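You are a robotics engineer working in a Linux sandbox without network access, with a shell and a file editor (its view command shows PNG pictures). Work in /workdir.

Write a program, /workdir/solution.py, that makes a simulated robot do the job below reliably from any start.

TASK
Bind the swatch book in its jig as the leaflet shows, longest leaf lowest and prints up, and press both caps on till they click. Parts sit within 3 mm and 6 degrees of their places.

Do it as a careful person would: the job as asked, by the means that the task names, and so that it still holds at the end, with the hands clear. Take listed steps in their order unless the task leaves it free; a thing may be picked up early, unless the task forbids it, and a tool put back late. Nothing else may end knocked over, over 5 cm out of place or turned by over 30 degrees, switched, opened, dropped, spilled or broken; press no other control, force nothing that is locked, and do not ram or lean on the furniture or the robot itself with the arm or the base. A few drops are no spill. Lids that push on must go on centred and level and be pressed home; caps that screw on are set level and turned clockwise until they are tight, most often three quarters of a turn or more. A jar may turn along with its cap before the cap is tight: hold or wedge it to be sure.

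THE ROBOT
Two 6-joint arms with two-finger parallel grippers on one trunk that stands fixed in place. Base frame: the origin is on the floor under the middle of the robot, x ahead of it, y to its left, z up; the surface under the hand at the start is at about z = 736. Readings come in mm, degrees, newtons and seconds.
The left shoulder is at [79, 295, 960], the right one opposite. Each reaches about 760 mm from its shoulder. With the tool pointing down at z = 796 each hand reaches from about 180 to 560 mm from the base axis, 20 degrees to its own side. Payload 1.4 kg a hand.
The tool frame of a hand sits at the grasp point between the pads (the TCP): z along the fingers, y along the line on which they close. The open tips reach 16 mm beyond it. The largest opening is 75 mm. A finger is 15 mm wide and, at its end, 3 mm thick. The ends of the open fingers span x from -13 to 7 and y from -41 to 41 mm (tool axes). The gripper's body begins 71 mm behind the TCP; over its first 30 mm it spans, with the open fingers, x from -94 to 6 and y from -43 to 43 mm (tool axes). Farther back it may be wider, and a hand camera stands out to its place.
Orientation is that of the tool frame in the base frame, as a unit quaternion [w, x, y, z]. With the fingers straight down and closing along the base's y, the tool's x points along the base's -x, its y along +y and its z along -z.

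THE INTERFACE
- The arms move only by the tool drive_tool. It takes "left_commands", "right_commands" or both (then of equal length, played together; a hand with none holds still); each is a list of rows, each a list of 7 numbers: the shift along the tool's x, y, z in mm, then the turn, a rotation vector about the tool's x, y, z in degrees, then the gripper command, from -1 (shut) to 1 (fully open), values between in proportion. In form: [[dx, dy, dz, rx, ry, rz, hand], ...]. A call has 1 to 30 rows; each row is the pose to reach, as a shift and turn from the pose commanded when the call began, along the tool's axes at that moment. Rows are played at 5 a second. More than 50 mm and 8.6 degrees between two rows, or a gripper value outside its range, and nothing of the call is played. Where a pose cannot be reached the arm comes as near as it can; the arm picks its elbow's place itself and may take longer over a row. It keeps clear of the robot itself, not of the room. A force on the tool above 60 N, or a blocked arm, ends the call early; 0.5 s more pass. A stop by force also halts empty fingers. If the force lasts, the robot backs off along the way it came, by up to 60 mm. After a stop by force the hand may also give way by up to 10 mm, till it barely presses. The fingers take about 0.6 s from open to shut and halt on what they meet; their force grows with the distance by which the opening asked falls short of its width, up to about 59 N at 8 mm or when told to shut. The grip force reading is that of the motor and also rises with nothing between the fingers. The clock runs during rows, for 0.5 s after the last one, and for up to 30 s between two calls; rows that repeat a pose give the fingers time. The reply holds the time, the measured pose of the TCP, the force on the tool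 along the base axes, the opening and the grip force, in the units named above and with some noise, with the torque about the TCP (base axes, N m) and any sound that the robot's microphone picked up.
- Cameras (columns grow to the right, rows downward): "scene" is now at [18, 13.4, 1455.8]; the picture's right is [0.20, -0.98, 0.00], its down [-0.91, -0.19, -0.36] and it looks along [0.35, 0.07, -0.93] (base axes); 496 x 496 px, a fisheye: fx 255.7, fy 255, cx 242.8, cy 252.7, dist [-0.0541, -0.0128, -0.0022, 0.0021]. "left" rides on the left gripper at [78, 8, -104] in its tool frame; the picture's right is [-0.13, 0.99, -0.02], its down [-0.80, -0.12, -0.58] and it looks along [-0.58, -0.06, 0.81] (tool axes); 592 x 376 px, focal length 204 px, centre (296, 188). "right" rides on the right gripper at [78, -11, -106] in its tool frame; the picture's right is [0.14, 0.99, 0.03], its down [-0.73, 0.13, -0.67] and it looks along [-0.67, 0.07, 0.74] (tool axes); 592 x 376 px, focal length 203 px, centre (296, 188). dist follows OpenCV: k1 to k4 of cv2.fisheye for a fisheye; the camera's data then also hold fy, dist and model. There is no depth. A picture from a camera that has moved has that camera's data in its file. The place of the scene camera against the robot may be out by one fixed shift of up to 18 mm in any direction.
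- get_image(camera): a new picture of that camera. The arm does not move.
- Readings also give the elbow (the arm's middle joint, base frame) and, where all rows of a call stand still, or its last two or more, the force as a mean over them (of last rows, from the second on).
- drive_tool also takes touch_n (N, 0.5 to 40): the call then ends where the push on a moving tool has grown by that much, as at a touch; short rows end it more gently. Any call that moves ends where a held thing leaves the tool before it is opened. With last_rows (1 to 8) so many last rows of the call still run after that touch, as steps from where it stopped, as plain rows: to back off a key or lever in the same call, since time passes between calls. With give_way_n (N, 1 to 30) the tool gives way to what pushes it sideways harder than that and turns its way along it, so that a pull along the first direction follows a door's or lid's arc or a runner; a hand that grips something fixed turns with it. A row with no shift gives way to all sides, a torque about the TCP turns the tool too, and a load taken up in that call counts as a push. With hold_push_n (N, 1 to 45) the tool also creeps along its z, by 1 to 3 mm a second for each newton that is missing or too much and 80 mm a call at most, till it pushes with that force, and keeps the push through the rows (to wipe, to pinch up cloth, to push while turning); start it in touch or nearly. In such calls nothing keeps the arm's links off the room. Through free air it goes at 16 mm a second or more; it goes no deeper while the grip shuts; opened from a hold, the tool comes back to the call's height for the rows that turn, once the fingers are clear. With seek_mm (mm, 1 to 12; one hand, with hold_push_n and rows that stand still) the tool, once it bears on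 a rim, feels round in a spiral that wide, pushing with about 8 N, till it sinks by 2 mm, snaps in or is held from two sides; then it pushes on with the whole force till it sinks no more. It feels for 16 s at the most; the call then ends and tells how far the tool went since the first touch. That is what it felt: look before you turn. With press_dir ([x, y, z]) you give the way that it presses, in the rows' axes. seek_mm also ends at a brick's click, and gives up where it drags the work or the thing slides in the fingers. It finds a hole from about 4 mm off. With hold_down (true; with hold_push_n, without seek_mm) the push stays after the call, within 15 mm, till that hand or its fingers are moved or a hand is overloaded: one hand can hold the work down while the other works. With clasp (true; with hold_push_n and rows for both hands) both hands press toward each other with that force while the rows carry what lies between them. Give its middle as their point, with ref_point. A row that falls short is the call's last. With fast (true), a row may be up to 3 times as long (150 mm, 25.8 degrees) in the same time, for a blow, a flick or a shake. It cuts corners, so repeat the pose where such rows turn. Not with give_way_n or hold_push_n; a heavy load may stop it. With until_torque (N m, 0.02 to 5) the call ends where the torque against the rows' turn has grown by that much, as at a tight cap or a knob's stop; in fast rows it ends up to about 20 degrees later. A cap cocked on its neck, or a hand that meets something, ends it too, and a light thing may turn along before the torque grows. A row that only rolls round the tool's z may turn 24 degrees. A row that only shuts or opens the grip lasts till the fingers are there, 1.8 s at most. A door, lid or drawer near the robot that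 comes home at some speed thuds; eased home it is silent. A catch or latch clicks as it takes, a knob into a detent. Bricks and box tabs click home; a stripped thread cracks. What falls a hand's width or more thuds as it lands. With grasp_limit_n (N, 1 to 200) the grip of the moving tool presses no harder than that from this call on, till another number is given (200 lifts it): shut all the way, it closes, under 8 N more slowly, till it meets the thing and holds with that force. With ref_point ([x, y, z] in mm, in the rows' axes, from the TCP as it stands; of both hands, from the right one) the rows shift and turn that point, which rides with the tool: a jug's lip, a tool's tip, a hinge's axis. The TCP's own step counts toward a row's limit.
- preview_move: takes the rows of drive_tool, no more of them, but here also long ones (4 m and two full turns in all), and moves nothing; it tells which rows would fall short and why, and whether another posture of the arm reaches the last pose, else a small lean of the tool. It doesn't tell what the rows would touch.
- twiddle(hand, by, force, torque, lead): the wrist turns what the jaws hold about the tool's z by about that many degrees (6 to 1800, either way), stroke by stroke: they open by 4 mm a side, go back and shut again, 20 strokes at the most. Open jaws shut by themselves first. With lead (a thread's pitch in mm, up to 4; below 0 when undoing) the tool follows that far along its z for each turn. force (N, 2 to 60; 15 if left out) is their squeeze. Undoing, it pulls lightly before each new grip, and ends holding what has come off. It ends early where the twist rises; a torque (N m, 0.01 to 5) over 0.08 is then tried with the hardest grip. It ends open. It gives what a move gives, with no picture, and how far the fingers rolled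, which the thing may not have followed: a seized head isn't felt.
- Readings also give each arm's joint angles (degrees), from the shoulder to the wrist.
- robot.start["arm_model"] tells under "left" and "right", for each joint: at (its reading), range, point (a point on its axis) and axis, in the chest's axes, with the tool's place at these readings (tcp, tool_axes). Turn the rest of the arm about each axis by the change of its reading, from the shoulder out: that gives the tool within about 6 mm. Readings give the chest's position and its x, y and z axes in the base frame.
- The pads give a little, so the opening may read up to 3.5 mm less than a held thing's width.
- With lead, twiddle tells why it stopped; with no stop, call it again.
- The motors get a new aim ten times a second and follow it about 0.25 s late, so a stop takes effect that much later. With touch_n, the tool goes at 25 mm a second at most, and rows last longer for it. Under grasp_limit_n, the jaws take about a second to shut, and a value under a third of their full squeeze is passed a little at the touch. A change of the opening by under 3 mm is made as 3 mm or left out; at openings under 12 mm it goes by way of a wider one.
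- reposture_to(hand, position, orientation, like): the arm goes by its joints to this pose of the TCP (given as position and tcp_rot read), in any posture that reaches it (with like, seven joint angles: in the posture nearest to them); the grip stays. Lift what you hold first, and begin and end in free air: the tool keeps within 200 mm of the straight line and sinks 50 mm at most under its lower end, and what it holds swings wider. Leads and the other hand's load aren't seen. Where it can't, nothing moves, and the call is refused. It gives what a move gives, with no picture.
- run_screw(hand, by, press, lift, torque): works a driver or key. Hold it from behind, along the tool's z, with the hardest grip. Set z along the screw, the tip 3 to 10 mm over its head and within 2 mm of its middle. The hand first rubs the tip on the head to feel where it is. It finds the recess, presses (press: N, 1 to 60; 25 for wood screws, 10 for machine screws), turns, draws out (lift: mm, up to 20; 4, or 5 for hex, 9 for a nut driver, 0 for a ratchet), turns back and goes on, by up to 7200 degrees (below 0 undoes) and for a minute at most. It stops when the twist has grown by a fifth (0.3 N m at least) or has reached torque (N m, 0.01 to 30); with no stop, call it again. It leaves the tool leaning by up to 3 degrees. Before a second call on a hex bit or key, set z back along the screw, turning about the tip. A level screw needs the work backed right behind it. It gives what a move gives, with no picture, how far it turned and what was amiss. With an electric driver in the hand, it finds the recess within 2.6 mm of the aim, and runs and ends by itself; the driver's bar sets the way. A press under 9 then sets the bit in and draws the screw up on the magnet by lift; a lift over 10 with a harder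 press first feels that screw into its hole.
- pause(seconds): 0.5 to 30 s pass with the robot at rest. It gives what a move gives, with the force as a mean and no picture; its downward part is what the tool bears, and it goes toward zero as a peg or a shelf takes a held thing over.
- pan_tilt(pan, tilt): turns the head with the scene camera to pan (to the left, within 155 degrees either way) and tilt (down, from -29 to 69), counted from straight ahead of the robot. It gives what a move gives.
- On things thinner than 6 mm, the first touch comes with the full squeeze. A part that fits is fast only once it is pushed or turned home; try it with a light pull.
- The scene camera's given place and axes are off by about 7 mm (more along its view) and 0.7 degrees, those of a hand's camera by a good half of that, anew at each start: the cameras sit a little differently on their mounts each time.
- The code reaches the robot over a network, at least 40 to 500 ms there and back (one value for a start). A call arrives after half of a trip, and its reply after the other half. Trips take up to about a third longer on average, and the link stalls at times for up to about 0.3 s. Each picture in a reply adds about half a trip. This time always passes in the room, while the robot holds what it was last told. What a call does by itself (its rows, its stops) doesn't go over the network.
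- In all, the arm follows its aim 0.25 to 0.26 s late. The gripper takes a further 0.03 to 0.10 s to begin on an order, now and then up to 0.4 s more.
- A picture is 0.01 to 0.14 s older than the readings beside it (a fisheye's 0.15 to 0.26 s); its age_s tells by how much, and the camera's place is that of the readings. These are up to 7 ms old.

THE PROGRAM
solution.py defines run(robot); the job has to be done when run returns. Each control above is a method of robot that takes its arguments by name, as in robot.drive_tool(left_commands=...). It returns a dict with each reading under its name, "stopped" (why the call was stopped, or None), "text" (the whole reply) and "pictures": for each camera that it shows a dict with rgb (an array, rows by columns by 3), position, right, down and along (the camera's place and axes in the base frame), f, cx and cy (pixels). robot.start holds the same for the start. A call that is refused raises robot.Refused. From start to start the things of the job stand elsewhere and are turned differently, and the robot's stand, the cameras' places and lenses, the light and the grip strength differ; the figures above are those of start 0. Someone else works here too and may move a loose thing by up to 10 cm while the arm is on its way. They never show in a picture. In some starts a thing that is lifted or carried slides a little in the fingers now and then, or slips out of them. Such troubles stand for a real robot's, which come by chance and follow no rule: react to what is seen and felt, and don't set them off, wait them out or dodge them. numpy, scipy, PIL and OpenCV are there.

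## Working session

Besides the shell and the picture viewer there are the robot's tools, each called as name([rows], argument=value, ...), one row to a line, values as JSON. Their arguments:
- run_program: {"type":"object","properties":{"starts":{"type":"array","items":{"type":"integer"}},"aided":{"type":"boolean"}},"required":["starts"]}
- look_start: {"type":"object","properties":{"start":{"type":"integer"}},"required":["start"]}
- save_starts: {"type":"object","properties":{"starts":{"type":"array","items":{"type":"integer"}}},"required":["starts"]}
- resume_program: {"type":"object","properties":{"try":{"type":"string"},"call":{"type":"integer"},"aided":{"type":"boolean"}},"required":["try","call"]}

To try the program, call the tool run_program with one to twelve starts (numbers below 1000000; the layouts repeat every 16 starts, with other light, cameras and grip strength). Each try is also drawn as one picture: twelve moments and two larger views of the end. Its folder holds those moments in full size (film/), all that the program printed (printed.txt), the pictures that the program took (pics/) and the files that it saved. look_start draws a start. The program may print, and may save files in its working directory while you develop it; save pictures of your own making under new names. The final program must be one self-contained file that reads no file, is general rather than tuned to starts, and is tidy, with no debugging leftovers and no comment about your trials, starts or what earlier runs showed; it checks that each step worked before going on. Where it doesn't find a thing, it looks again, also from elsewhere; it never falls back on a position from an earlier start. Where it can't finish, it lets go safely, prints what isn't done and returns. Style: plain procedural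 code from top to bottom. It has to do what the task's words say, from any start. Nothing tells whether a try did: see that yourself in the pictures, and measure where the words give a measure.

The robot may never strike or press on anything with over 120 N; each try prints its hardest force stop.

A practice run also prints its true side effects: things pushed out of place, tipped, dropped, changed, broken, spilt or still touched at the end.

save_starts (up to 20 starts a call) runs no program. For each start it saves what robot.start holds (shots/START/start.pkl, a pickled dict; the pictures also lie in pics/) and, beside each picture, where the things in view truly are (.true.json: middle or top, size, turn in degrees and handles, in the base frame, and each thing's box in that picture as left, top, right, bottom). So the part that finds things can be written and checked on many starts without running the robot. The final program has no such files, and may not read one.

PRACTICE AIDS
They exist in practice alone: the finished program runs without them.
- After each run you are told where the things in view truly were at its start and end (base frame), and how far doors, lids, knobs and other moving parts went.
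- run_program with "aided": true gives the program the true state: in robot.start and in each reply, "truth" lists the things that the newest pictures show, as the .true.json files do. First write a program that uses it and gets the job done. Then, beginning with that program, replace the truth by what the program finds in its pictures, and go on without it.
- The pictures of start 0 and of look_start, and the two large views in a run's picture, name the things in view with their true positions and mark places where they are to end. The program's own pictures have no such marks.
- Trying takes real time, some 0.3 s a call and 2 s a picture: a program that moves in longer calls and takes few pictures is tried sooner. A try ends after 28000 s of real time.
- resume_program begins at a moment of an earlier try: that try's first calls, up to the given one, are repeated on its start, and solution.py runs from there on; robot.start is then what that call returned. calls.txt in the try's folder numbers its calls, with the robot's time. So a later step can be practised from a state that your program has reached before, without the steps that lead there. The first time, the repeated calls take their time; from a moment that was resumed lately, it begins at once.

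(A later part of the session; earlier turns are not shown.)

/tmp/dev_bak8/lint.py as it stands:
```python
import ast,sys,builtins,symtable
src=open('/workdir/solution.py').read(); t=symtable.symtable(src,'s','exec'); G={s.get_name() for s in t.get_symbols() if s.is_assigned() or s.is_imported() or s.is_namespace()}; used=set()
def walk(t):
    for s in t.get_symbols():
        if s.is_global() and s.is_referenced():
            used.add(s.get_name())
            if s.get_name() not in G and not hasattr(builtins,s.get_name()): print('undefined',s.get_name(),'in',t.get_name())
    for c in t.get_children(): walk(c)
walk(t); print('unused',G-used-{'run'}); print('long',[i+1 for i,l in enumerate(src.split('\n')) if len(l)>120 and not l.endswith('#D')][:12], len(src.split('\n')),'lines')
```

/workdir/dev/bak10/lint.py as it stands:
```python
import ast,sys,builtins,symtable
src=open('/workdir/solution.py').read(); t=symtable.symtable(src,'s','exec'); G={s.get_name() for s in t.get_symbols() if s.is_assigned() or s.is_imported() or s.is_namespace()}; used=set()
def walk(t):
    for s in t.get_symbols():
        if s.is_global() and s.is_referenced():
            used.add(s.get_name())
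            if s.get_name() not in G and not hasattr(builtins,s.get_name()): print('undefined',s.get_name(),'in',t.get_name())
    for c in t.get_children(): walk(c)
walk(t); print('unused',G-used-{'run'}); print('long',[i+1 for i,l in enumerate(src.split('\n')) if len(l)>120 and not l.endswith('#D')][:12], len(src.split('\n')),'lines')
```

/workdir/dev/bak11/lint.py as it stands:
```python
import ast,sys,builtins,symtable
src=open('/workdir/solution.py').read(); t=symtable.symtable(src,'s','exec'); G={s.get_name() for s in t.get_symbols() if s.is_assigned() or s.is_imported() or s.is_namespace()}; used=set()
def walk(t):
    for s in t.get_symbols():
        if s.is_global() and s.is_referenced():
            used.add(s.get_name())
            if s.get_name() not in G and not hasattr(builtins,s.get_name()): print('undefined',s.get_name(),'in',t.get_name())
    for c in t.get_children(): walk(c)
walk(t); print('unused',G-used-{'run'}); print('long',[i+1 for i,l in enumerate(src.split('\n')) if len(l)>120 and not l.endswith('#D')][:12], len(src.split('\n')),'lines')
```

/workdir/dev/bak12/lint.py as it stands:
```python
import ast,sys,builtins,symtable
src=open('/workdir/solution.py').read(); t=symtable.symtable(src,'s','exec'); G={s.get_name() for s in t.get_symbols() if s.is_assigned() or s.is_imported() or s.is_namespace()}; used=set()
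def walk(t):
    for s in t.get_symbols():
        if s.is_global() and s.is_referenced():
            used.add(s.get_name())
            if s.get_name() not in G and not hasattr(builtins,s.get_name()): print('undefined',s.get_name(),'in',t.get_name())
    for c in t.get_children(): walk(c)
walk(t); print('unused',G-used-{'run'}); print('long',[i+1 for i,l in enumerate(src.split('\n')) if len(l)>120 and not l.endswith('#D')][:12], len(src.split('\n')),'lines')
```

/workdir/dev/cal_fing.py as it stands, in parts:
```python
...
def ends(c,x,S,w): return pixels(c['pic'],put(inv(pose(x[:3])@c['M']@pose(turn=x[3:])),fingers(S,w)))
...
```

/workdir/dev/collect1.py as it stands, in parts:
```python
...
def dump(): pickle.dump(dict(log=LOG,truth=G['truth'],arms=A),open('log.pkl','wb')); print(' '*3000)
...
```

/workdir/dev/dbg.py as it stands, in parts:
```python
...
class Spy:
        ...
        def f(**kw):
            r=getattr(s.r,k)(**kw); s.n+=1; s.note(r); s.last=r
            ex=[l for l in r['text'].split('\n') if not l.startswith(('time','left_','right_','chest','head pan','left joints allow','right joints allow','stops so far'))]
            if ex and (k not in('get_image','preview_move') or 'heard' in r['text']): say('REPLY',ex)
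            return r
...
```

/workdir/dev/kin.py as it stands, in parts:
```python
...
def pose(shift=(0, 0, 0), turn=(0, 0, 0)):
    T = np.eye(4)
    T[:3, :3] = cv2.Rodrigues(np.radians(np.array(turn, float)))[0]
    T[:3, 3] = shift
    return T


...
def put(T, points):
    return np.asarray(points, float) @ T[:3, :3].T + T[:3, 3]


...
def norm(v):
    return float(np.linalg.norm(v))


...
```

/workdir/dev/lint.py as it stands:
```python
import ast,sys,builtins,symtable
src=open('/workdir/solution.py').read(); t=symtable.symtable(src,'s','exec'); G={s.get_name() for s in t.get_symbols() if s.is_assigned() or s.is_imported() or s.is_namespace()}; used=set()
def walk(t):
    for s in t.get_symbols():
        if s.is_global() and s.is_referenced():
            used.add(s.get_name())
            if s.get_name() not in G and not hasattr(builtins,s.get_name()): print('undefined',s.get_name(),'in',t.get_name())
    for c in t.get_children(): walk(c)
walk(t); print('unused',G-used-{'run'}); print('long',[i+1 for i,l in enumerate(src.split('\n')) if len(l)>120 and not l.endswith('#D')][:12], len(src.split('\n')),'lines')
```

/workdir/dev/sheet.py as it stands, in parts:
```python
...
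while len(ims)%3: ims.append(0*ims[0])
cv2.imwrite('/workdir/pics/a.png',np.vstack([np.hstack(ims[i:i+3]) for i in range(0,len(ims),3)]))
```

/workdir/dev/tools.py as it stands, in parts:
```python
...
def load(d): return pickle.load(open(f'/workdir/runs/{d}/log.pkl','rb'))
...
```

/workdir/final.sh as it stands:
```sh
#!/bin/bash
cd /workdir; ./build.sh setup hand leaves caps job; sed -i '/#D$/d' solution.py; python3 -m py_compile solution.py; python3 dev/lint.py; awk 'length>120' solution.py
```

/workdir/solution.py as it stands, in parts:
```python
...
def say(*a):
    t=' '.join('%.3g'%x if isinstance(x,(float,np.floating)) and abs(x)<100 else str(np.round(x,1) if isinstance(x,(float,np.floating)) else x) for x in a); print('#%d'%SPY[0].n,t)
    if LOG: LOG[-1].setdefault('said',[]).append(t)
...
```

```bash
cd /workdir && ./final.sh && cat > dev/ends.py <<'E'
# ends.py RUNPREFIX : the book in the last film frame of each try
import cv2,numpy as np,glob,sys
ims=[]
for d in sorted(glob.glob(f'/workdir/runs/{sys.argv[1]}_*')):
    im=cv2.imread(sorted(glob.glob(d+'/film/*.png'))[-1]); f=im.astype(float); b,g,r=f.transpose(2,0,1)
    yellow=((r>1.6*b)&(g>1.5*b)&(abs(r-g)<0.35*r)&(r>110)).astype(np.float32)
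    teal=((g>1.25*r)&(b>1.2*r)&(abs(b-g)<0.25*g)&(g>60)).astype(np.float32)
    pur=((b>1.35*g)&(r>1.1*g)&(b>60)).astype(np.float32)
    B=lambda m:cv2.blur(m,(70,24)); s=np.minimum(np.minimum(B(yellow),B(pur)),B(teal)*2); s[:int(0.47*len(s))]=0
    y,x=np.unravel_index(cv2.blur(s,(31,11)).argmax(),s.shape)
    c=cv2.resize(im[y-28:y+28,x-55:x+55],None,fx=4,fy=4,interpolation=cv2.INTER_CUBIC); cv2.putText(c,d.split('/')[-1],(3,14),0,0.5,(0,0,255),1); ims.append(c)
while len(ims)%3: ims.append(0*ims[0])
cv2.imwrite('/workdir/pics/a.png',np.vstack([np.hstack(ims[i:i+3]) for i in range(0,len(ims),3)]))
E
python3 dev/ends.py 079
```

```text
unused set()
long [] 1984 lines
```

View /workdir/pics/a.png

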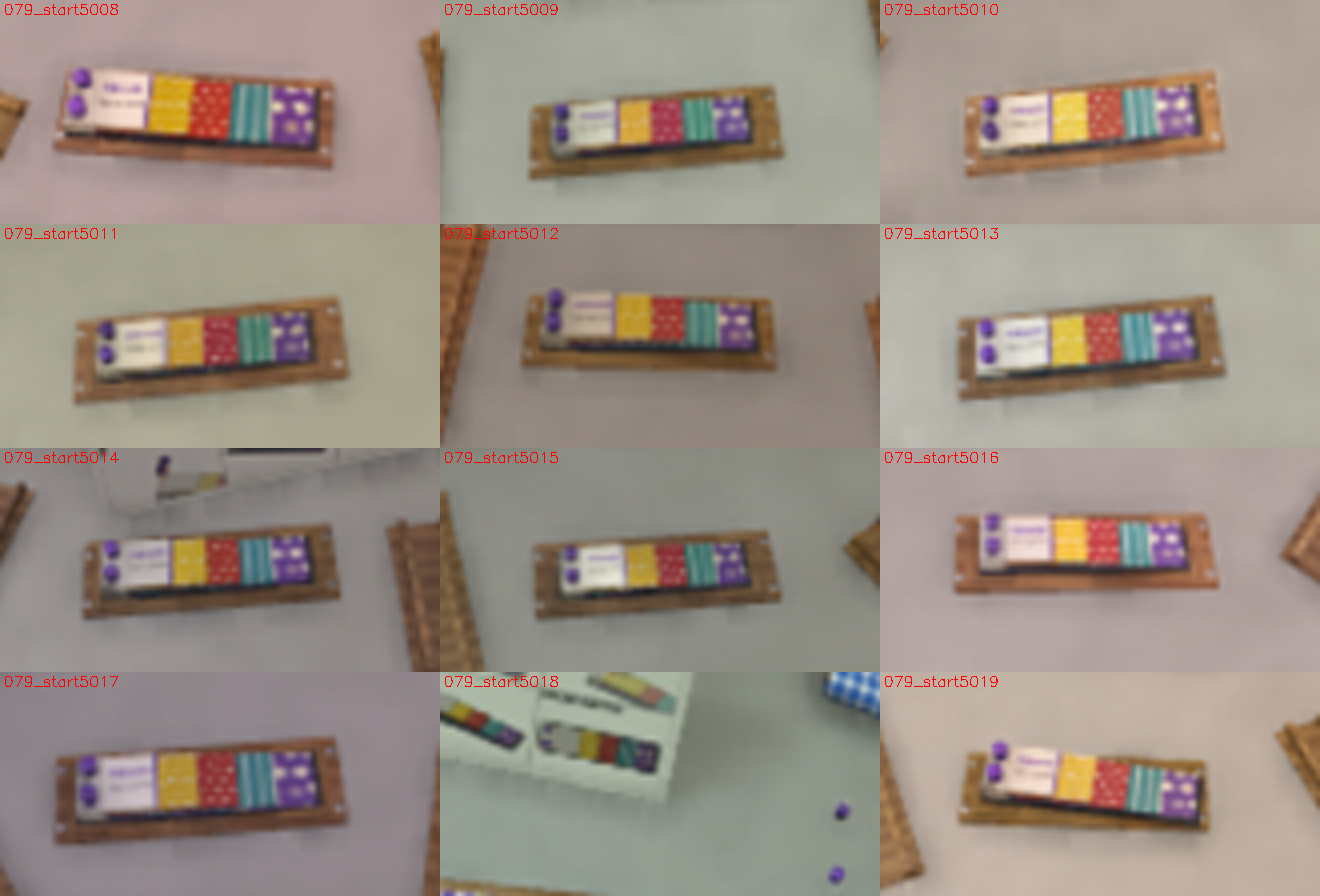

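```bash
cd /workdir && python3 - <<'E'
import cv2,glob,numpy as np
ims=[]
for f in sorted(glob.glob('runs/079_start5019/film/*.png'))[1:]+glob.glob('runs/079_start5019/pics/0[01]*_scene.png'):
    if '000_' in f: continue
    im=cv2.imread(f); c=cv2.resize(im[215:285,190:300],None,fx=4,fy=4,interpolation=cv2.INTER_CUBIC); cv2.putText(c,f.split('/')[-1],(3,14),0,0.5,(0,0,255),1); ims.append(c)
ims=ims[-1:]+ims[:-1]
while len(ims)%3: ims.append(0*ims[0])
cv2.imwrite('pics/a.png',np.vstack([np.hstack(ims[i:i+3]) for i in range(0,len(ims),3)]))
E
cat dev/setup.py | sed -n '/def tips/,$p'
```

```text
def tips(job):
    """The point midway between the posts' tips, in the jig's frame."""
    return raised(job["book"], job["size"] * POST_TOP)


def see_tips(job, view, reach=8, anchored=False):
    """Note where the bare posts now stand, since the back cover can shift in the jig.

    Along the jig that takes a view of its end, unless one from close by has just anchored it."""
    free = job["leaves"] and job["size"] * (POST_TOP - COVER_THICK - THICK * job["leaves"])
    seen, quality = fit_tips(view, job["size"], view["jig"] @ tips(job), reach, free, job["bare"])
    x, y, _ = (inv(view["jig"]) @ seen)[:3, 3]
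    view["tips"] = seen, job["size"], free, list(job["bare"])  #D
    say(' tips', (inv(view["jig"]) @ seen)[:2, 3], quality, shows_end(view, view["jig"]).all())  #D
    if quality > 0.35:
        shift_book(job, x if anchored or shows_end(view, view["jig"]).all() else job["book"][0, 3], y)
    return quality > 0.35


def see_jig(job, arm, view):
    """Find the jig in a view, and note where it lies by this arm's readings in this posture."""
    rise = 3 if arm["jig"] is job["jig"] else 1
    for spread, reaches in ((3, 3, rise, 0.5, 0.5, 0.7), (8, 4)), ((8, 8, 2.5 * rise, 1, 1, 2), (16, 10, 6, 3)):
        view["jig"], quality = fit_jig(view, inv(view["pose"]) @ levelled(arm["jig"]), spread, reaches)
        view["book"] = job.get("book", UP).copy(), job.get("size")  #D
        view["jq"] = quality  #D
        if quality > 0.7:
            break
    if quality < 0.5:
        say('jig quality', quality)  #D
        raise Setback("the jig is not where it was expected")
    arm["jig"] = view["pose"] @ view["jig"]
    return view


def visit_jig(job, arm, T):
    go(job, arm, T)
    arm["jig"] = job["jig"]
    return see_jig(job, arm, look(job, arm))


def inspect(job, point, height, back):
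    """A view of a point of the jig's frame, with the jig found in it."""
    point = put(job["jig"], point)
    arm = nearest_arm(job, point)
    arm["jig"] = job["jig"]
    return see_jig(job, arm, look_down(job, arm, point, heading_of(job["jig"]), height, back))


def views_of_posts(job):
    """Views of the posts from above, from one place after another."""
    return (inspect(job, tips(job)[:3, 3], height, back) for height, back in ((35, 30), (25, 40), (50, 20)))


def find_posts(job):
    """Measure the back cover and the tips of its posts against the jig, at whichever end of it they stand."""
    for height in 70, 70, 90, 90, 55, 55:
        try:
            cover, size = fit_cover(inspect(job, (POST_X, 0, POST_TOP), height, 45))
            job["book"] = cover @ pose((size * POST_X, 0, 0))
            job["home"] = [*job["book"][:2, 3], heading_of(cover)]
            set_size(job, size)
            say('cover', six(job["book"]), size, LOG[-1]['jq'])  #D
            if any(see_tips(job, view) for view in views_of_posts(job)):
                job["home"][0] = job["book"][0, 3]
                return
        except Setback as setback:
            say('SETBACK', setback)  #D
            print(f"looking for the posts: {setback}")
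        job["jig"] = job["jig"] @ pose(turn=(0, 0, 180))
    raise Setback("the posts were not found")


def find_book(job):
    """Measure anew where the book lies, by its uppermost leaf, if a try that failed may have shifted it."""
    jostled, job["jostled"] = job["jostled"], False
    for view in views_of_posts(job) if jostled else ():
        if job["leaves"]:
            name, jig = list(LEAVES)[job["leaves"] - 1], view["pose"] @ view["jig"]
            x, y, z = put(jig @ seat(job, name), middle_of(job, name))
            headings = heading_of(jig @ job["book"]) + np.arange(-14, 15, 2)
            T = match(view, leaf_boxes(name, job["size"]), z, (x - 45, x + 45), (y - 45, y + 45), headings, 2.0)[0][1]
            seen, quality = fit_leaf(view, name, job["size"], inv(view["pose"]) @ T, 6, [0], 0.3)
            place = inv(view["jig"]) @ seen
            say('book', quality, six(inv(seat(job, name)) @ place))  #D
            if quality < 0.6:
                continue
            slack = np.clip(heading_of(inv(place) @ job["book"]), -1.5, 1.5)
            job["home"] = [*place[:2, 3], heading_of(place) + slack]
            shift_book(job, *place[:2, 3])
        if see_tips(job, view, 4 if job["leaves"] else 16):
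            return
```

View /workdir/pics/a.png

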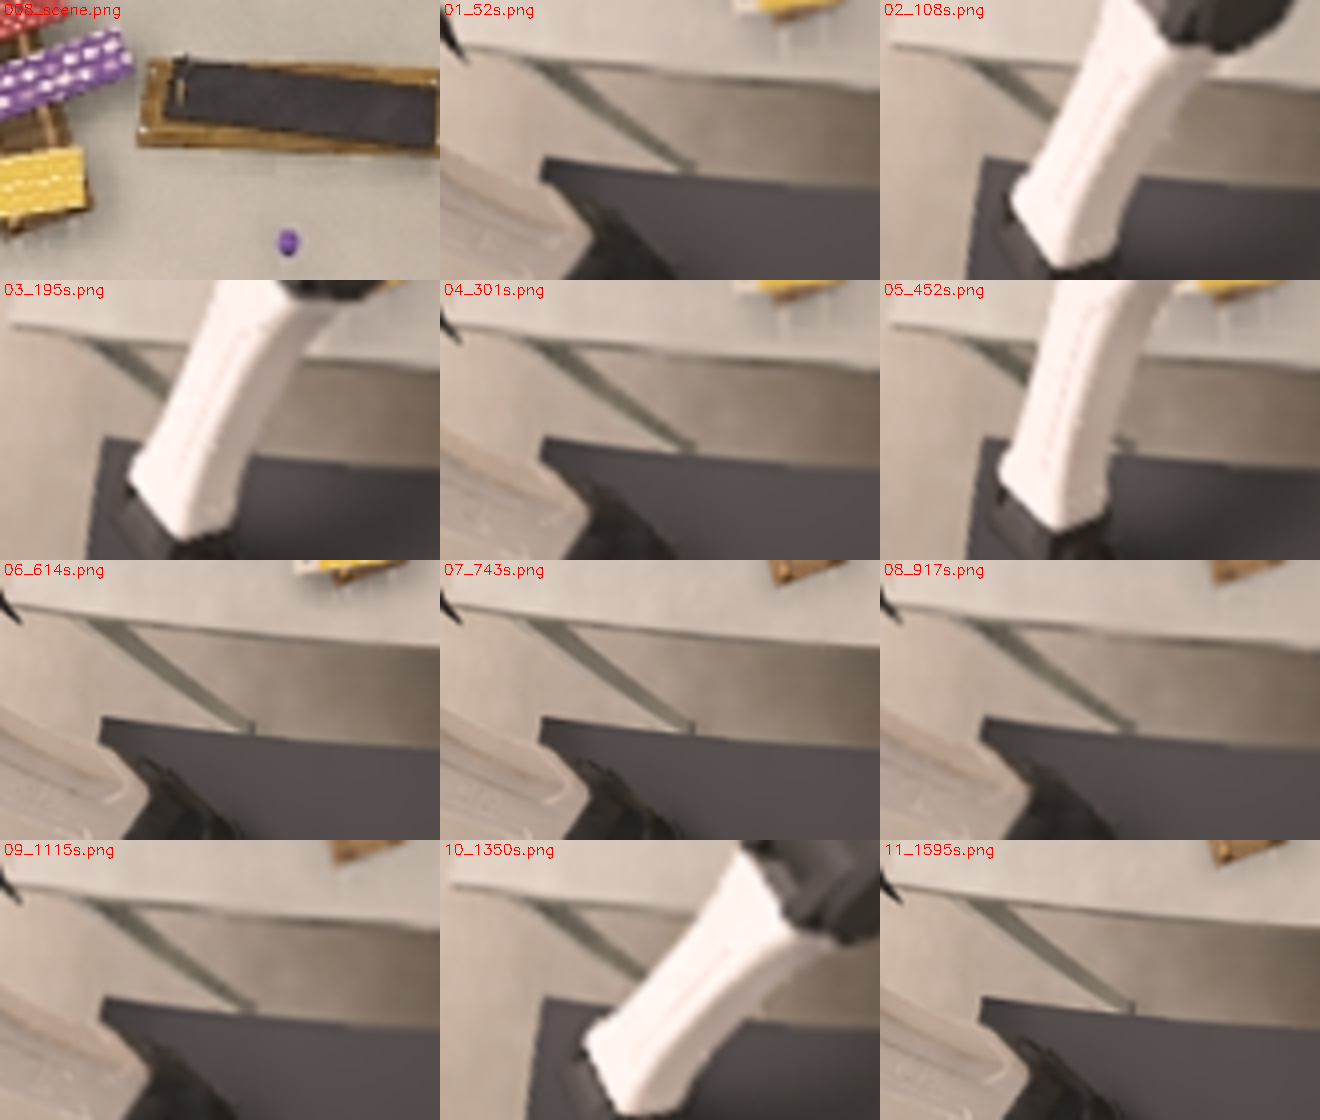

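```bash
cd /workdir && ./final.sh && cp solution.py dev/final_085.py && grep -c "say(\|#D\|pickle" solution.py
```

```text
unused set()
long [] 1984 lines
0
```

run_program(starts=[5020,5021,5022,5023,5024,5026,5027,5029,5031,5033,5034,5050])

```text
start 5020: the program ran to its end; ended at 1499 s after 654 calls; force stops 0; side effects: none; picture: runs/085_start5020/film.png
truly, at the start (base frame, mm): floral swatch leaf middle [509.0, 392.0, 766.0], turned -72.0 degrees; striped swatch leaf middle [365.0, -257.0, 767.0], turned 87.0 degrees; spotted swatch leaf middle [599.0, 421.0, 766.0], turned -72.0 degrees; zigzag swatch leaf middle [418.0, 362.0, 760.0], turned -72.0 degrees; title cover middle [453.0, -257.0, 767.0], turned 85.0 degrees; post cap middle [464.0, -374.0, 751.0], turned 77.0 degrees; post cap middle [485.0, -107.0, 751.0], turned -79.0 degrees; short leaf rest middle [410.0, -259.0, 755.0], turned -93.0 degrees; long leaf rest middle [521.0, 373.0, 754.0], turned -52.0 degrees
truly, at the end (base frame, mm): floral swatch leaf middle [481.0, 45.0, 757.0], turned -94.0 degrees; striped swatch leaf middle [482.0, 62.0, 761.0], turned -94.0 degrees; spotted swatch leaf middle [485.0, 80.0, 765.0], turned -94.0 degrees; zigzag swatch leaf middle [485.0, 98.0, 769.0], turned -94.0 degrees; title cover middle [488.0, 115.0, 773.0], turned -94.0 degrees; post cap middle [503.0, 138.0, 783.0], turned -55.0 degrees; post cap middle [475.0, 140.0, 783.0], turned -180.0 degrees; short leaf rest middle [410.0, -259.0, 755.0], turned -93.0 degrees; long leaf rest middle [515.0, 370.0, 754.0], turned -52.0 degrees
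The book is bound, and both caps have clicked.

start 5021: the program ran to its end; ended at 1504 s after 642 calls; force stops 0; side effects: none; picture: runs/085_start5021/film.png
truly, at the start (base frame, mm): floral swatch leaf middle [538.0, 334.0, 767.0], turned -68.0 degrees; striped swatch leaf middle [493.0, -352.0, 766.0], turned 100.0 degrees; spotted swatch leaf middle [624.0, 369.0, 767.0], turned -68.0 degrees; zigzag swatch leaf middle [430.0, 289.0, 767.0], turned -49.0 degrees; title cover middle [575.0, -346.0, 766.0], turned 117.0 degrees; post cap middle [578.0, -81.0, 752.0], turned -166.0 degrees; post cap middle [524.0, -201.0, 752.0], turned -107.0 degrees; short leaf rest middle [538.0, -362.0, 755.0], turned -63.0 degrees; long leaf rest middle [538.0, 334.0, 755.0], turned -68.0 degrees
truly, at the end (base frame, mm): floral swatch leaf middle [528.0, 6.0, 758.0], turned -94.0 degrees; striped swatch leaf middle [529.0, 23.0, 761.0], turned -94.0 degrees; spotted swatch leaf middle [531.0, 40.0, 765.0], turned -94.0 degrees; zigzag swatch leaf middle [531.0, 57.0, 769.0], turned -95.0 degrees; title cover middle [533.0, 75.0, 773.0], turned -95.0 degrees; post cap middle [549.0, 98.0, 783.0], turned -114.0 degrees; post cap middle [521.0, 99.0, 783.0], turned -117.0 degrees; short leaf rest middle [532.0, -364.0, 755.0], turned -65.0 degrees; long leaf rest middle [542.0, 334.0, 755.0], turned -68.0 degrees
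The book is bound, and both caps have clicked.

start 5022: the program ran to its end; ended at 1276 s after 718 calls; force stops 0; side effects: none; picture: runs/085_start5022/film.png
truly, at the start (base frame, mm): floral swatch leaf middle [455.0, 244.0, 760.0], turned -62.0 degrees; striped swatch leaf middle [386.0, -241.0, 760.0], turned 82.0 degrees; spotted swatch leaf middle [539.0, 289.0, 760.0], turned -62.0 degrees; zigzag swatch leaf middle [371.0, 199.0, 760.0], turned -62.0 degrees; title cover middle [471.0, -255.0, 760.0], turned -99.0 degrees; post cap middle [304.0, -202.0, 744.0], turned 29.0 degrees; post cap middle [412.0, 95.0, 744.0], turned -7.0 degrees; back cover middle [475.0, -11.0, 765.0], turned -93.0 degrees; short leaf rest middle [430.0, -247.0, 747.0], turned -98.0 degrees; long leaf rest middle [455.0, 244.0, 748.0], turned -62.0 degrees
truly, at the end (base frame, mm): floral swatch leaf middle [476.0, -7.0, 754.0], turned -93.0 degrees; striped swatch leaf middle [476.0, 11.0, 759.0], turned -93.0 degrees; spotted swatch leaf middle [478.0, 29.0, 763.0], turned -93.0 degrees; zigzag swatch leaf middle [478.0, 48.0, 767.0], turned -93.0 degrees; title cover middle [480.0, 66.0, 771.0], turned -93.0 degrees; post cap middle [466.0, 93.0, 782.0], turned -131.0 degrees; post cap middle [495.0, 92.0, 782.0], turned -145.0 degrees; long leaf rest middle [455.0, 244.0, 748.0], turned -62.0 degrees; short leaf rest middle [430.0, -247.0, 747.0], turned -98.0 degrees
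The book is bound, and both caps have clicked.

start 5023: the program ran to its end; ended at 1642 s after 791 calls; force stops 0; side effects: none; picture: runs/085_start5023/film.png
truly, at the start (base frame, mm): floral swatch leaf middle [529.0, 156.0, 757.0], turned -70.0 degrees; striped swatch leaf middle [421.0, -378.0, 757.0], turned 73.0 degrees; spotted swatch leaf middle [613.0, 187.0, 757.0], turned -70.0 degrees; zigzag swatch leaf middle [444.0, 126.0, 757.0], turned -70.0 degrees; title cover middle [510.0, -408.0, 757.0], turned -108.0 degrees; post cap middle [598.0, -326.0, 741.0], turned -83.0 degrees; post cap middle [389.0, -105.0, 741.0], turned -170.0 degrees; back cover middle [530.0, -109.0, 762.0], turned -93.0 degrees; short leaf rest middle [465.0, -391.0, 744.0], turned -107.0 degrees; long leaf rest middle [529.0, 156.0, 744.0], turned -70.0 degrees
truly, at the end (base frame, mm): floral swatch leaf middle [536.0, -113.0, 751.0], turned -94.0 degrees; striped swatch leaf middle [537.0, -94.0, 755.0], turned -94.0 degrees; spotted swatch leaf middle [538.0, -75.0, 760.0], turned -94.0 degrees; zigzag swatch leaf middle [539.0, -57.0, 764.0], turned -93.0 degrees; title cover middle [540.0, -38.0, 768.0], turned -93.0 degrees; short leaf rest middle [466.0, -391.0, 744.0], turned -107.0 degrees
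The book is bound, and both caps have clicked.

start 5024: the program ran to its end; ended at 1326 s after 1003 calls; force stops 0; side effects: none; picture: runs/085_start5024/film.png
truly, at the start (base frame, mm): floral swatch leaf middle [366.0, 336.0, 757.0], turned -69.0 degrees; striped swatch leaf middle [312.0, -208.0, 758.0], turned 80.0 degrees; spotted swatch leaf middle [452.0, 369.0, 753.0], turned -70.0 degrees; zigzag swatch leaf middle [281.0, 303.0, 741.0], turned -69.0 degrees; title cover middle [419.0, -199.0, 758.0], turned 99.0 degrees; post cap middle [290.0, -21.0, 744.0], turned -54.0 degrees; post cap middle [566.0, -248.0, 744.0], turned 26.0 degrees; back cover middle [381.0, 73.0, 764.0], turned -93.0 degrees; long leaf rest middle [405.0, 381.0, 745.0], turned -20.0 degrees; short leaf rest middle [377.0, -206.0, 746.0], turned -83.0 degrees
truly, at the end (base frame, mm): floral swatch leaf middle [381.0, 76.0, 754.0], turned -93.0 degrees; striped swatch leaf middle [381.0, 95.0, 758.0], turned -93.0 degrees; spotted swatch leaf middle [383.0, 113.0, 762.0], turned -93.0 degrees; zigzag swatch leaf middle [384.0, 133.0, 766.0], turned -93.0 degrees; title cover middle [385.0, 151.0, 771.0], turned -94.0 degrees; long leaf rest middle [404.0, 386.0, 745.0], turned -19.0 degrees; short leaf rest middle [377.0, -206.0, 746.0], turned -83.0 degrees
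floral leaf: the arm fell short
striped leaf: not where it was expected
The book is bound, and both caps have clicked.

start 5026: the program ran to its end; ended at 1280 s after 1221 calls; force stops 0; side effects: none; picture: runs/085_start5026/film.png
truly, at the start (base frame, mm): floral swatch leaf middle [289.0, 464.0, 757.0], turned -73.0 degrees; striped swatch leaf middle [372.0, -198.0, 759.0], turned 75.0 degrees; spotted swatch leaf middle [377.0, 498.0, 753.0], turned -72.0 degrees; zigzag swatch leaf middle [202.0, 438.0, 750.0], turned -75.0 degrees; title cover middle [465.0, -223.0, 759.0], turned 68.0 degrees; post cap middle [443.0, 72.0, 744.0], turned -15.0 degrees; post cap middle [281.0, 13.0, 744.0], turned 123.0 degrees; long leaf rest middle [346.0, 455.0, 746.0], turned -108.0 degrees; short leaf rest middle [417.0, -210.0, 747.0], turned -105.0 degrees; back cover middle [371.0, 123.0, 760.0], turned -83.0 degrees
truly, at the end (base frame, mm): floral swatch leaf middle [370.0, 125.0, 750.0], turned -84.0 degrees; striped swatch leaf middle [368.0, 143.0, 754.0], turned -84.0 degrees; spotted swatch leaf middle [368.0, 161.0, 758.0], turned -82.0 degrees; zigzag swatch leaf middle [365.0, 178.0, 762.0], turned -82.0 degrees; title cover middle [361.0, 196.0, 766.0], turned -85.0 degrees; long leaf rest middle [345.0, 456.0, 746.0], turned -109.0 degrees; short leaf rest middle [416.0, -210.0, 747.0], turned -105.0 degrees; back cover middle [371.0, 123.0, 760.0], turned -83.0 degrees
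The book is bound, and both caps have clicked.

start 5027: the program ran to its end; ended at 1280 s after 834 calls; force stops 0; side effects: none; picture: runs/085_start5027/film.png
truly, at the start (base frame, mm): floral swatch leaf middle [348.0, 452.0, 769.0], turned -90.0 degrees; striped swatch leaf middle [431.0, -168.0, 766.0], turned 96.0 degrees; spotted swatch leaf middle [441.0, 451.0, 769.0], turned -90.0 degrees; zigzag swatch leaf middle [255.0, 456.0, 769.0], turned -112.0 degrees; title cover middle [507.0, -180.0, 766.0], turned 77.0 degrees; post cap middle [336.0, -68.0, 752.0], turned -131.0 degrees; post cap middle [501.0, -87.0, 752.0], turned 106.0 degrees; long leaf rest middle [348.0, 452.0, 756.0], turned -90.0 degrees; short leaf rest middle [466.0, -172.0, 755.0], turned -103.0 degrees
truly, at the end (base frame, mm): floral swatch leaf middle [414.0, 139.0, 758.0], turned -83.0 degrees; striped swatch leaf middle [411.0, 155.0, 762.0], turned -84.0 degrees; spotted swatch leaf middle [410.0, 172.0, 766.0], turned -84.0 degrees; zigzag swatch leaf middle [408.0, 188.0, 770.0], turned -84.0 degrees; title cover middle [406.0, 205.0, 774.0], turned -84.0 degrees; long leaf rest middle [350.0, 450.0, 756.0], turned -90.0 degrees
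The book is bound, and both caps have clicked.

start 5029: the program ran to its end; ended at 1428 s after 893 calls; force stops 0; side effects: none; picture: runs/085_start5029/film.png
truly, at the start (base frame, mm): floral swatch leaf middle [328.0, 395.0, 759.0], turned -92.0 degrees; striped swatch leaf middle [291.0, -244.0, 758.0], turned 78.0 degrees; spotted swatch leaf middle [424.0, 393.0, 759.0], turned -92.0 degrees; zigzag swatch leaf middle [234.0, 398.0, 759.0], turned -110.0 degrees; title cover middle [374.0, -262.0, 758.0], turned 90.0 degrees; post cap middle [619.0, -208.0, 743.0], turned -4.0 degrees; post cap middle [529.0, 33.0, 743.0], turned -134.0 degrees; short leaf rest middle [334.0, -253.0, 746.0], turned -102.0 degrees; long leaf rest middle [328.0, 395.0, 747.0], turned -92.0 degrees; back cover middle [390.0, 52.0, 759.0], turned -85.0 degrees; leaflet middle [685.0, 116.0, 870.0], turned -90.0 degrees
truly, at the end (base frame, mm): floral swatch leaf middle [389.0, 54.0, 749.0], turned -85.0 degrees; striped swatch leaf middle [389.0, 72.0, 753.0], turned -83.0 degrees; spotted swatch leaf middle [386.0, 90.0, 757.0], turned -84.0 degrees; zigzag swatch leaf middle [385.0, 107.0, 761.0], turned -84.0 degrees; title cover middle [383.0, 124.0, 765.0], turned -84.0 degrees; long leaf rest middle [330.0, 390.0, 747.0], turned -91.0 degrees; short leaf rest middle [326.0, -255.0, 746.0], turned -102.0 degrees
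The book is bound, and both caps have clicked.

start 5031: the program ran to its end; ended at 1464 s after 829 calls; force stops 0; side effects: none; picture: runs/085_start5031/film.png
truly, at the start (base frame, mm): floral swatch leaf middle [390.0, 205.0, 753.0], turned -84.0 degrees; striped swatch leaf middle [365.0, -394.0, 754.0], turned 124.0 degrees; spotted swatch leaf middle [476.0, 214.0, 753.0], turned -84.0 degrees; zigzag swatch leaf middle [327.0, 161.0, 753.0], turned -75.0 degrees; title cover middle [451.0, -346.0, 754.0], turned 125.0 degrees; post cap middle [361.0, -201.0, 739.0], turned -78.0 degrees; long leaf rest middle [408.0, 185.0, 741.0], turned -74.0 degrees; back cover middle [433.0, -65.0, 754.0], turned -87.0 degrees; short leaf rest middle [414.0, -375.0, 742.0], turned -54.0 degrees
truly, at the end (base frame, mm): floral swatch leaf middle [432.0, -63.0, 745.0], turned -86.0 degrees; striped swatch leaf middle [431.0, -47.0, 748.0], turned -86.0 degrees; spotted swatch leaf middle [431.0, -31.0, 752.0], turned -86.0 degrees; zigzag swatch leaf middle [429.0, -14.0, 756.0], turned -86.0 degrees; title cover middle [428.0, 2.0, 759.0], turned -85.0 degrees; post cap middle [413.0, 24.0, 769.0], turned -153.0 degrees; post cap middle [439.0, 26.0, 769.0], turned 158.0 degrees; short leaf rest middle [418.0, -369.0, 742.0], turned -54.0 degrees; long leaf rest middle [416.0, 187.0, 741.0], turned -75.0 degrees
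The book is bound, and both caps have clicked.

start 5033: the program ran to its end; ended at 1321 s after 1081 calls; force stops 0; side effects: none; picture: runs/085_start5033/film.png
truly, at the start (base frame, mm): floral swatch leaf middle [360.0, 281.0, 754.0], turned -57.0 degrees; striped swatch leaf middle [311.0, -235.0, 751.0], turned 85.0 degrees; spotted swatch leaf middle [430.0, 328.0, 754.0], turned -57.0 degrees; zigzag swatch leaf middle [290.0, 235.0, 754.0], turned -57.0 degrees; title cover middle [400.0, -227.0, 751.0], turned 83.0 degrees; post cap middle [373.0, -375.0, 738.0], turned -60.0 degrees; post cap middle [324.0, -109.0, 738.0], turned 158.0 degrees; long leaf rest middle [360.0, 281.0, 741.0], turned -57.0 degrees; back cover middle [402.0, 30.0, 754.0], turned -85.0 degrees; short leaf rest middle [360.0, -219.0, 740.0], turned -103.0 degrees; leaflet middle [694.0, 113.0, 855.0], turned -76.0 degrees
truly, at the end (base frame, mm): floral swatch leaf middle [402.0, 32.0, 744.0], turned -85.0 degrees; striped swatch leaf middle [400.0, 50.0, 748.0], turned -85.0 degrees; spotted swatch leaf middle [398.0, 67.0, 752.0], turned -85.0 degrees; zigzag swatch leaf middle [397.0, 85.0, 756.0], turned -85.0 degrees; title cover middle [396.0, 102.0, 760.0], turned -86.0 degrees; post cap middle [408.0, 128.0, 770.0], turned -33.0 degrees; post cap middle [380.0, 125.0, 770.0], turned 100.0 degrees; long leaf rest middle [360.0, 281.0, 741.0], turned -56.0 degrees; short leaf rest middle [358.0, -234.0, 740.0], turned -102.0 degrees
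cap: the arm fell short
The book is bound, and both caps have clicked.

start 5034: the program ran to its end; ended at 1373 s after 834 calls; force stops 0; side effects: none; picture: runs/085_start5034/film.png
truly, at the start (base frame, mm): floral swatch leaf middle [404.0, 260.0, 763.0], turned -105.0 degrees; striped swatch leaf middle [267.0, -261.0, 760.0], turned 75.0 degrees; spotted swatch leaf middle [489.0, 237.0, 763.0], turned -105.0 degrees; zigzag swatch leaf middle [315.0, 298.0, 763.0], turned -115.0 degrees; title cover middle [357.0, -260.0, 760.0], turned 86.0 degrees; post cap middle [446.0, -360.0, 747.0], turned -155.0 degrees; post cap middle [528.0, -385.0, 747.0], turned 172.0 degrees; short leaf rest middle [312.0, -248.0, 749.0], turned -106.0 degrees; back cover middle [386.0, -25.0, 763.0], turned -96.0 degrees; long leaf rest middle [404.0, 260.0, 750.0], turned -105.0 degrees; leaflet middle [683.0, 15.0, 878.0], turned -104.0 degrees
truly, at the end (base frame, mm): floral swatch leaf middle [385.0, -23.0, 753.0], turned -96.0 degrees; striped swatch leaf middle [388.0, -5.0, 757.0], turned -96.0 degrees; spotted swatch leaf middle [390.0, 12.0, 761.0], turned -96.0 degrees; zigzag swatch leaf middle [391.0, 30.0, 765.0], turned -97.0 degrees; title cover middle [393.0, 48.0, 769.0], turned -97.0 degrees; post cap middle [382.0, 73.0, 778.0], turned 164.0 degrees; post cap middle [410.0, 70.0, 778.0], turned -143.0 degrees; short leaf rest middle [285.0, -263.0, 749.0], turned -104.0 degrees; long leaf rest middle [413.0, 259.0, 750.0], turned -106.0 degrees
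The book is bound, and both caps have clicked.

start 5050: the program ran to its end; ended at 1194 s after 621 calls; force stops 0; side effects: none; picture: runs/085_start5050/film.png
truly, at the start (base frame, mm): floral swatch leaf middle [404.0, 260.0, 763.0], turned -105.0 degrees; striped swatch leaf middle [267.0, -261.0, 760.0], turned 75.0 degrees; spotted swatch leaf middle [489.0, 237.0, 763.0], turned -105.0 degrees; zigzag swatch leaf middle [315.0, 298.0, 763.0], turned -115.0 degrees; title cover middle [357.0, -260.0, 760.0], turned 86.0 degrees; post cap middle [446.0, -360.0, 747.0], turned -155.0 degrees; post cap middle [528.0, -385.0, 747.0], turned 172.0 degrees; back cover middle [386.0, -25.0, 763.0], turned -96.0 degrees; long leaf rest middle [404.0, 260.0, 750.0], turned -105.0 degrees; short leaf rest middle [312.0, -248.0, 749.0], turned -106.0 degrees; leaflet middle [683.0, 14.0, 878.0], turned -104.0 degrees
truly, at the end (base frame, mm): floral swatch leaf middle [386.0, -22.0, 753.0], turned -97.0 degrees; striped swatch leaf middle [389.0, -6.0, 757.0], turned -96.0 degrees; spotted swatch leaf middle [390.0, 13.0, 761.0], turned -96.0 degrees; zigzag swatch leaf middle [392.0, 30.0, 765.0], turned -96.0 degrees; title cover middle [394.0, 47.0, 769.0], turned -96.0 degrees; post cap middle [383.0, 73.0, 778.0], turned 162.0 degrees; post cap middle [411.0, 70.0, 778.0], turned -147.0 degrees; short leaf rest middle [309.0, -252.0, 749.0], turned -105.0 degrees; long leaf rest middle [411.0, 257.0, 750.0], turned -105.0 degrees
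The book is bound, and both caps have clicked.
```

```bash
cd /workdir && python3 dev/ends.py 085 && cd dev && cat > /tmp/e.py <<'E'
import pickle,numpy as np
for run in '080_start5018','081_start5018','083_start5018':
    D=pickle.load(open(f'/workdir/runs/{run}/log.pkl','rb')); last={}; print(run)
    for e in D['log']:
        for t in e.get('truth') or []:
            if 'rest' in t['name']:
                c=np.array(t['centre'])
                if t['name'] in last and np.linalg.norm(c-last[t['name']][0])>1.5: print('  ',t['name'],last[t['name']][1],'->',e['n'],c-last[t['name']][0],[s[:60] for s in e.get('said',[])][:2])
                last[t['name']]=c,e['n']
E
python3 /tmp/e.py; grep -n "def beside_gripper" -B12 -A14 vis.py things.py | cut -c1-150
```

```text
080_start5018
   short leaf rest 239 -> 242 [-5. -3.  0.] [' high 1.72 [-1.7 -2.2 -2.5 -0.2  0.1  0.6] 4.12 1.54', 'width 53.2 54.1']
   short leaf rest 242 -> 245 [-3. -3.  0.] ['held [ 3.2  0.1 -2.   0.1  0.4  0.2]']
   long leaf rest 331 -> 334 [3. 0. 0.] ['held [ 0.   0.2 -1.1  0.  -0.4  0.2]']
   long leaf rest 382 -> 385 [ 5. -2.  0.] ['held [-1.7  0.2 -2.   0.1  0.5  0.3]']
   short leaf rest 427 -> 430 [-6. -2.  0.] ['held [ 1.3 -0.5 -0.9 -0.1  0.1 -0.7]']
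081_start5018
   short leaf rest 156 -> 158 [-3. -1.  0.] [' high 2.6 [-0.6 -1.9 -3.4 -0.4 -0.3  0.5] 5.7 0.5']
   short leaf rest 161 -> 164 [-4. -4.  0.] [' high 2.62 [-0.8 -2.1 -3.4 -0.5  0.8  0.2] 5.7 1.8', 'width 53.4 54.1']
   short leaf rest 164 -> 167 [-7. -2.  0.] ['held [ 3.8 -1.1 -3.3  0.1  0.3 -0.5]']
083_start5018
   short leaf rest 238 -> 240 [16. -2.  0.] ['shoved 240 [-5.6, 0.9, 12.3] [ 18.6 -15.2  -7.6   2.9   4.7 ']
   short leaf rest 393 -> 396 [-6. -4.  0.] [' high 2.23 [-2.1 -3.5 -3.4 -0.6  0.6  0.3] 4.93 0.5']
   short leaf rest 399 -> 408 [-4. -2.  0.] ['found striped leaf 1 [ 208.9 -385.3  764.    -1.9   -1.2 -10', 'pushes 90 0 30 3.2 0 0']
   short leaf rest 627 -> 629 [25.  4.  0.] ['shoved 629 [-7.0, -0.1, 12.8] [18.3 -1.6 -9.5 -0.1  4.9  0. ']
   short leaf rest 807 -> 809 [-3. -4.  0.] [' high 1.08 [-2.8 -1.8 -1.6  0.5  1.1  0.1] 2.44 0.5', 'width 53.3 54.1']
   short leaf rest 809 -> 812 [ 4. -3.  0.] ['held [ 3.3  0.8 -3.7 -0.  -0.8  0.9]']
vis.py-30-
vis.py-31-
vis.py-32-def ramp(value, zero, one):
vis.py-33-    return np.clip((value - zero) / (one - zero), 0, 1)
vis.py-34-
vis.py-35-
vis.py-36-def hide(mask, uv, margin=2):
vis.py-37-    corners = [np.round(uv).astype(np.int32)]
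vis.py-38-    cv2.fillPoly(mask, corners, 0)
vis.py-39-    cv2.polylines(mask, corners, True, 0, 2 * margin)
vis.py-40-
vis.py-41-
vis.py:42:def beside_gripper(view, mount, width):
vis.py-43-    """1 where a hand's camera sees past its own gripper."""
vis.py-44-    mask = np.ones(view["rgb"].shape[:2], np.float32)
vis.py-45-    finger = np.vstack([[(6, 25, -66), (6, 25, -54)], FINGER, [(-85, 2, -75)]]) + [0, width / 2, 0]
vis.py-46-    body = [(6, -75, -62), (6, 75, -62), (6, 75, -105), (6, -75, -105)]
vis.py-47-    for outline in (finger, finger * [1, -1, 1], body):
vis.py-48-        hide(mask, pixels(view, put(inv(mount), outline)))
vis.py-49-    return mask
vis.py-50-
vis.py-51-
vis.py-52-def plane_pixels(view, x, y, z):
vis.py-53-    """Pixels of points of the base frame, and which of them the view shows."""
vis.py-54-    points = put(inv(view["pose"]), np.dstack([x, y, z + 0 * x]))
vis.py-55-    uv = pixels(view, points)
vis.py-56-    return uv, sample(view["clear"], uv, cv2.INTER_NEAREST) * (points[..., 2] > 30)
```

View /workdir/pics/a.png

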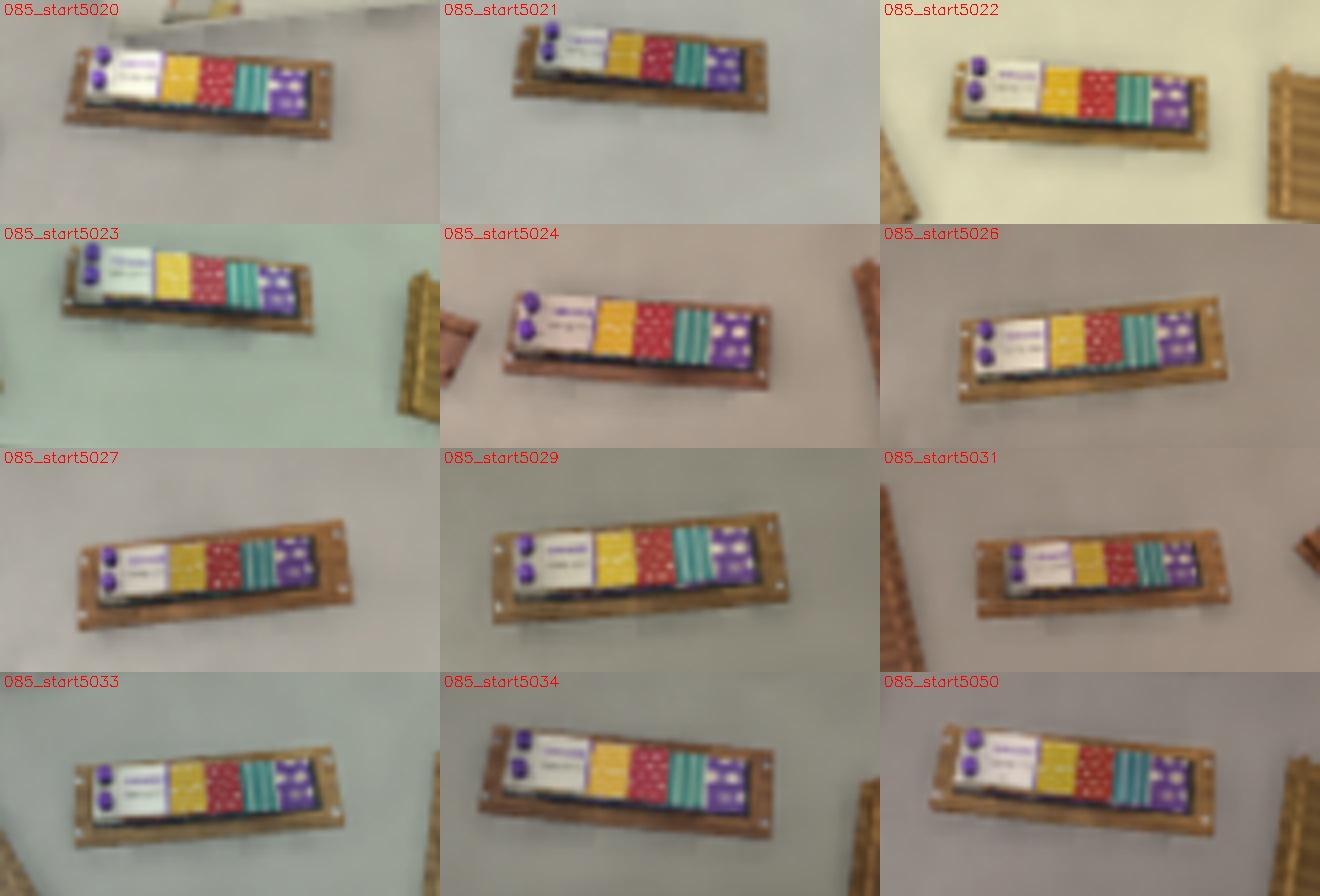

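```bash
cd /workdir/dev && grep -n "^FINGER" -A2 vis.py; cat > /tmp/e.py <<'E'
import pickle,numpy as np,glob,re,os
from kin import *
R=[]
for d in sorted(glob.glob('/workdir/runs/0[5-8]*')):
    if not os.path.exists(d+'/log.pkl'): continue
    D=pickle.load(open(d+'/log.pkl','rb')); last={}; cur=None; name=None
    for e in D['log']:
        for t in e.get('truth') or []:
            if 'rest' in t['name']: last[t['name']]=np.array(t['centre'])
        for s in e.get('said',[]):
            if s.startswith('found') and 'cap' not in s: name=s.split()[1]
            if s.startswith('take'):
                g=np.array(re.findall(r'\[([^\]]*)\]',s)[0].split(),float); p=np.array(re.findall(r'\[([^\]]*)\]',s)[-1].split(),float)
                cur=dict(run=d[-13:],n=e['n'],name=name,g=g,p=p,r0=dict(last),dips=0,table=e['table'],elbow=0,high=[])
            elif cur and s.startswith(' hover'): cur['elbow']=int(s.split()[-1])
            elif cur and s.startswith(' high'): cur['dips']+=1; cur['high'].append(float(s.split()[1]))
            elif cur and s.startswith(('held','SETBACK')):
                cur['d']=max([np.linalg.norm(last[k]-v) for k,v in cur['r0'].items()] or [0]); cur['end']=s[:30]; R.append(cur); cur=None
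pickle.dump(R,open('/tmp/picks.pkl','wb'))
E
PYTHONPATH=$PYTHONPATH:. python3 /tmp/e.py; cat > /tmp/f.py <<'E'
import pickle,numpy as np,collections
from kin import *
R=[r for r in pickle.load(open('/tmp/picks.pkl','rb')) if r['p'][2]>r['table']+14]
G=collections.defaultdict(list)
for r in R:
    T=pose(r['g'][:3],r['g'][3:]); tip=put(T,(0,0,15.7)); pitch=int(round(np.degrees(np.arcsin(T[2,0]))/10)*10); 
    G[r['name'],int(round(-tip[0]/10)*10),pitch,int(T[0,0]<0)].append(r)
for k in sorted(G):
    d=np.array([r['d'] for r in G[k]])
    if len(d)>1 or d.max()>4: print(k,len(d),'mean %.1f max %.0f'%(d.mean(),d.max()),'dips %.1f'%np.mean([r['dips'] for r in G[k]]),'elbow %d'%np.mean([r['elbow'] for r in G[k]]))
E
PYTHONPATH=$PYTHONPATH:. python3 /tmp/f.py
```

```text
5:FINGER = np.array([(6, 22.5, -50), (5.75, 7.35, -13.47), (5.52, 2.6, 13.86), (5.52, 0, 13.86), (-6.73, -0.39, 12.54),
6-                   (-44.8, 1.72, -30)])
7-
('floral', 20, -10, 0) 2 mean 0.0 max 0 dips 2.5 elbow 119
('floral', 30, -10, 0) 4 mean 0.0 max 0 dips 2.2 elbow 94
('floral', 30, 0, 0) 3 mean 0.0 max 0 dips 2.3 elbow 90
('floral', 40, -30, 0) 2 mean 0.0 max 0 dips 2.0 elbow 87
('floral', 40, -20, 0) 2 mean 0.0 max 0 dips 2.0 elbow 83
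('floral', 40, -10, 0) 9 mean 0.0 max 0 dips 2.3 elbow 83
('floral', 40, 0, 0) 2 mean 0.0 max 0 dips 4.0 elbow 77
('floral', 40, 10, 0) 27 mean 0.3 max 3 dips 2.4 elbow 117
('floral', 50, 10, 0) 3 mean 4.4 max 7 dips 2.0 elbow 108
('spotted', 30, -10, 0) 3 mean 2.1 max 3 dips 1.0 elbow 59
('spotted', 30, 20, 0) 2 mean 3.2 max 4 dips 2.0 elbow 93
('spotted', 40, -30, 0) 3 mean 1.8 max 4 dips 2.0 elbow 42
('spotted', 40, 10, 0) 5 mean 2.6 max 7 dips 1.0 elbow 83
('spotted', 40, 20, 0) 1 mean 5.1 max 5 dips 1.0 elbow 83
('spotted', 50, -30, 0) 2 mean 5.9 max 6 dips 2.0 elbow 42
('spotted', 50, 10, 0) 14 mean 1.0 max 6 dips 1.6 elbow 75
('spotted', 50, 20, 0) 3 mean 0.0 max 0 dips 1.0 elbow 99
('spotted', 60, -20, 0) 2 mean 1.1 max 2 dips 1.0 elbow 44
('spotted', 60, -10, 0) 2 mean 0.7 max 1 dips 1.5 elbow 42
('spotted', 60, 0, 0) 4 mean 0.0 max 0 dips 2.0 elbow 51
('spotted', 60, 10, 1) 3 mean 1.5 max 2 dips 2.0 elbow 31
('striped', 30, 10, 0) 20 mean 1.1 max 7 dips 1.2 elbow 100
('striped', 30, 10, 1) 4 mean 5.4 max 6 dips 1.0 elbow 88
('striped', 30, 20, 0) 3 mean 0.0 max 0 dips 1.3 elbow 108
('striped', 40, 10, 0) 3 mean 0.3 max 1 dips 2.0 elbow 107
('striped', 40, 20, 0) 2 mean 6.0 max 7 dips 2.0 elbow 71
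('striped', 70, 10, 0) 2 mean 0.0 max 0 dips 0.5 elbow 25
('striped', 80, 10, 0) 10 mean 3.2 max 19 dips 1.6 elbow 121
('striped', 80, 20, 0) 3 mean 9.9 max 11 dips 2.0 elbow 125
('striped', 80, 30, 0) 4 mean 10.1 max 16 dips 1.8 elbow 129
('title', 20, 0, 0) 4 mean 0.8 max 3 dips 1.5 elbow 46
('title', 30, 0, 0) 2 mean 1.4 max 1 dips 1.0 elbow 56
('title', 30, 10, 0) 33 mean 0.7 max 6 dips 1.3 elbow 88
('title', 30, 10, 1) 3 mean 0.0 max 0 dips 2.0 elbow 77
('title', 30, 20, 0) 5 mean 0.0 max 0 dips 1.6 elbow 77
('title', 30, 30, 0) 3 mean 3.3 max 4 dips 1.7 elbow 80
('zigzag', 30, -10, 0) 6 mean 0.7 max 2 dips 1.0 elbow 114
('zigzag', 30, 10, 0) 3 mean 0.0 max 0 dips 1.7 elbow 102
('zigzag', 40, -10, 0) 8 mean 0.9 max 3 dips 1.1 elbow 113
('zigzag', 40, 0, 0) 3 mean 0.7 max 1 dips 2.0 elbow 71
('zigzag', 40, 10, 0) 12 mean 1.2 max 5 dips 1.6 elbow 108
('zigzag', 40, 10, 1) 9 mean 3.5 max 7 dips 1.3 elbow 116
```

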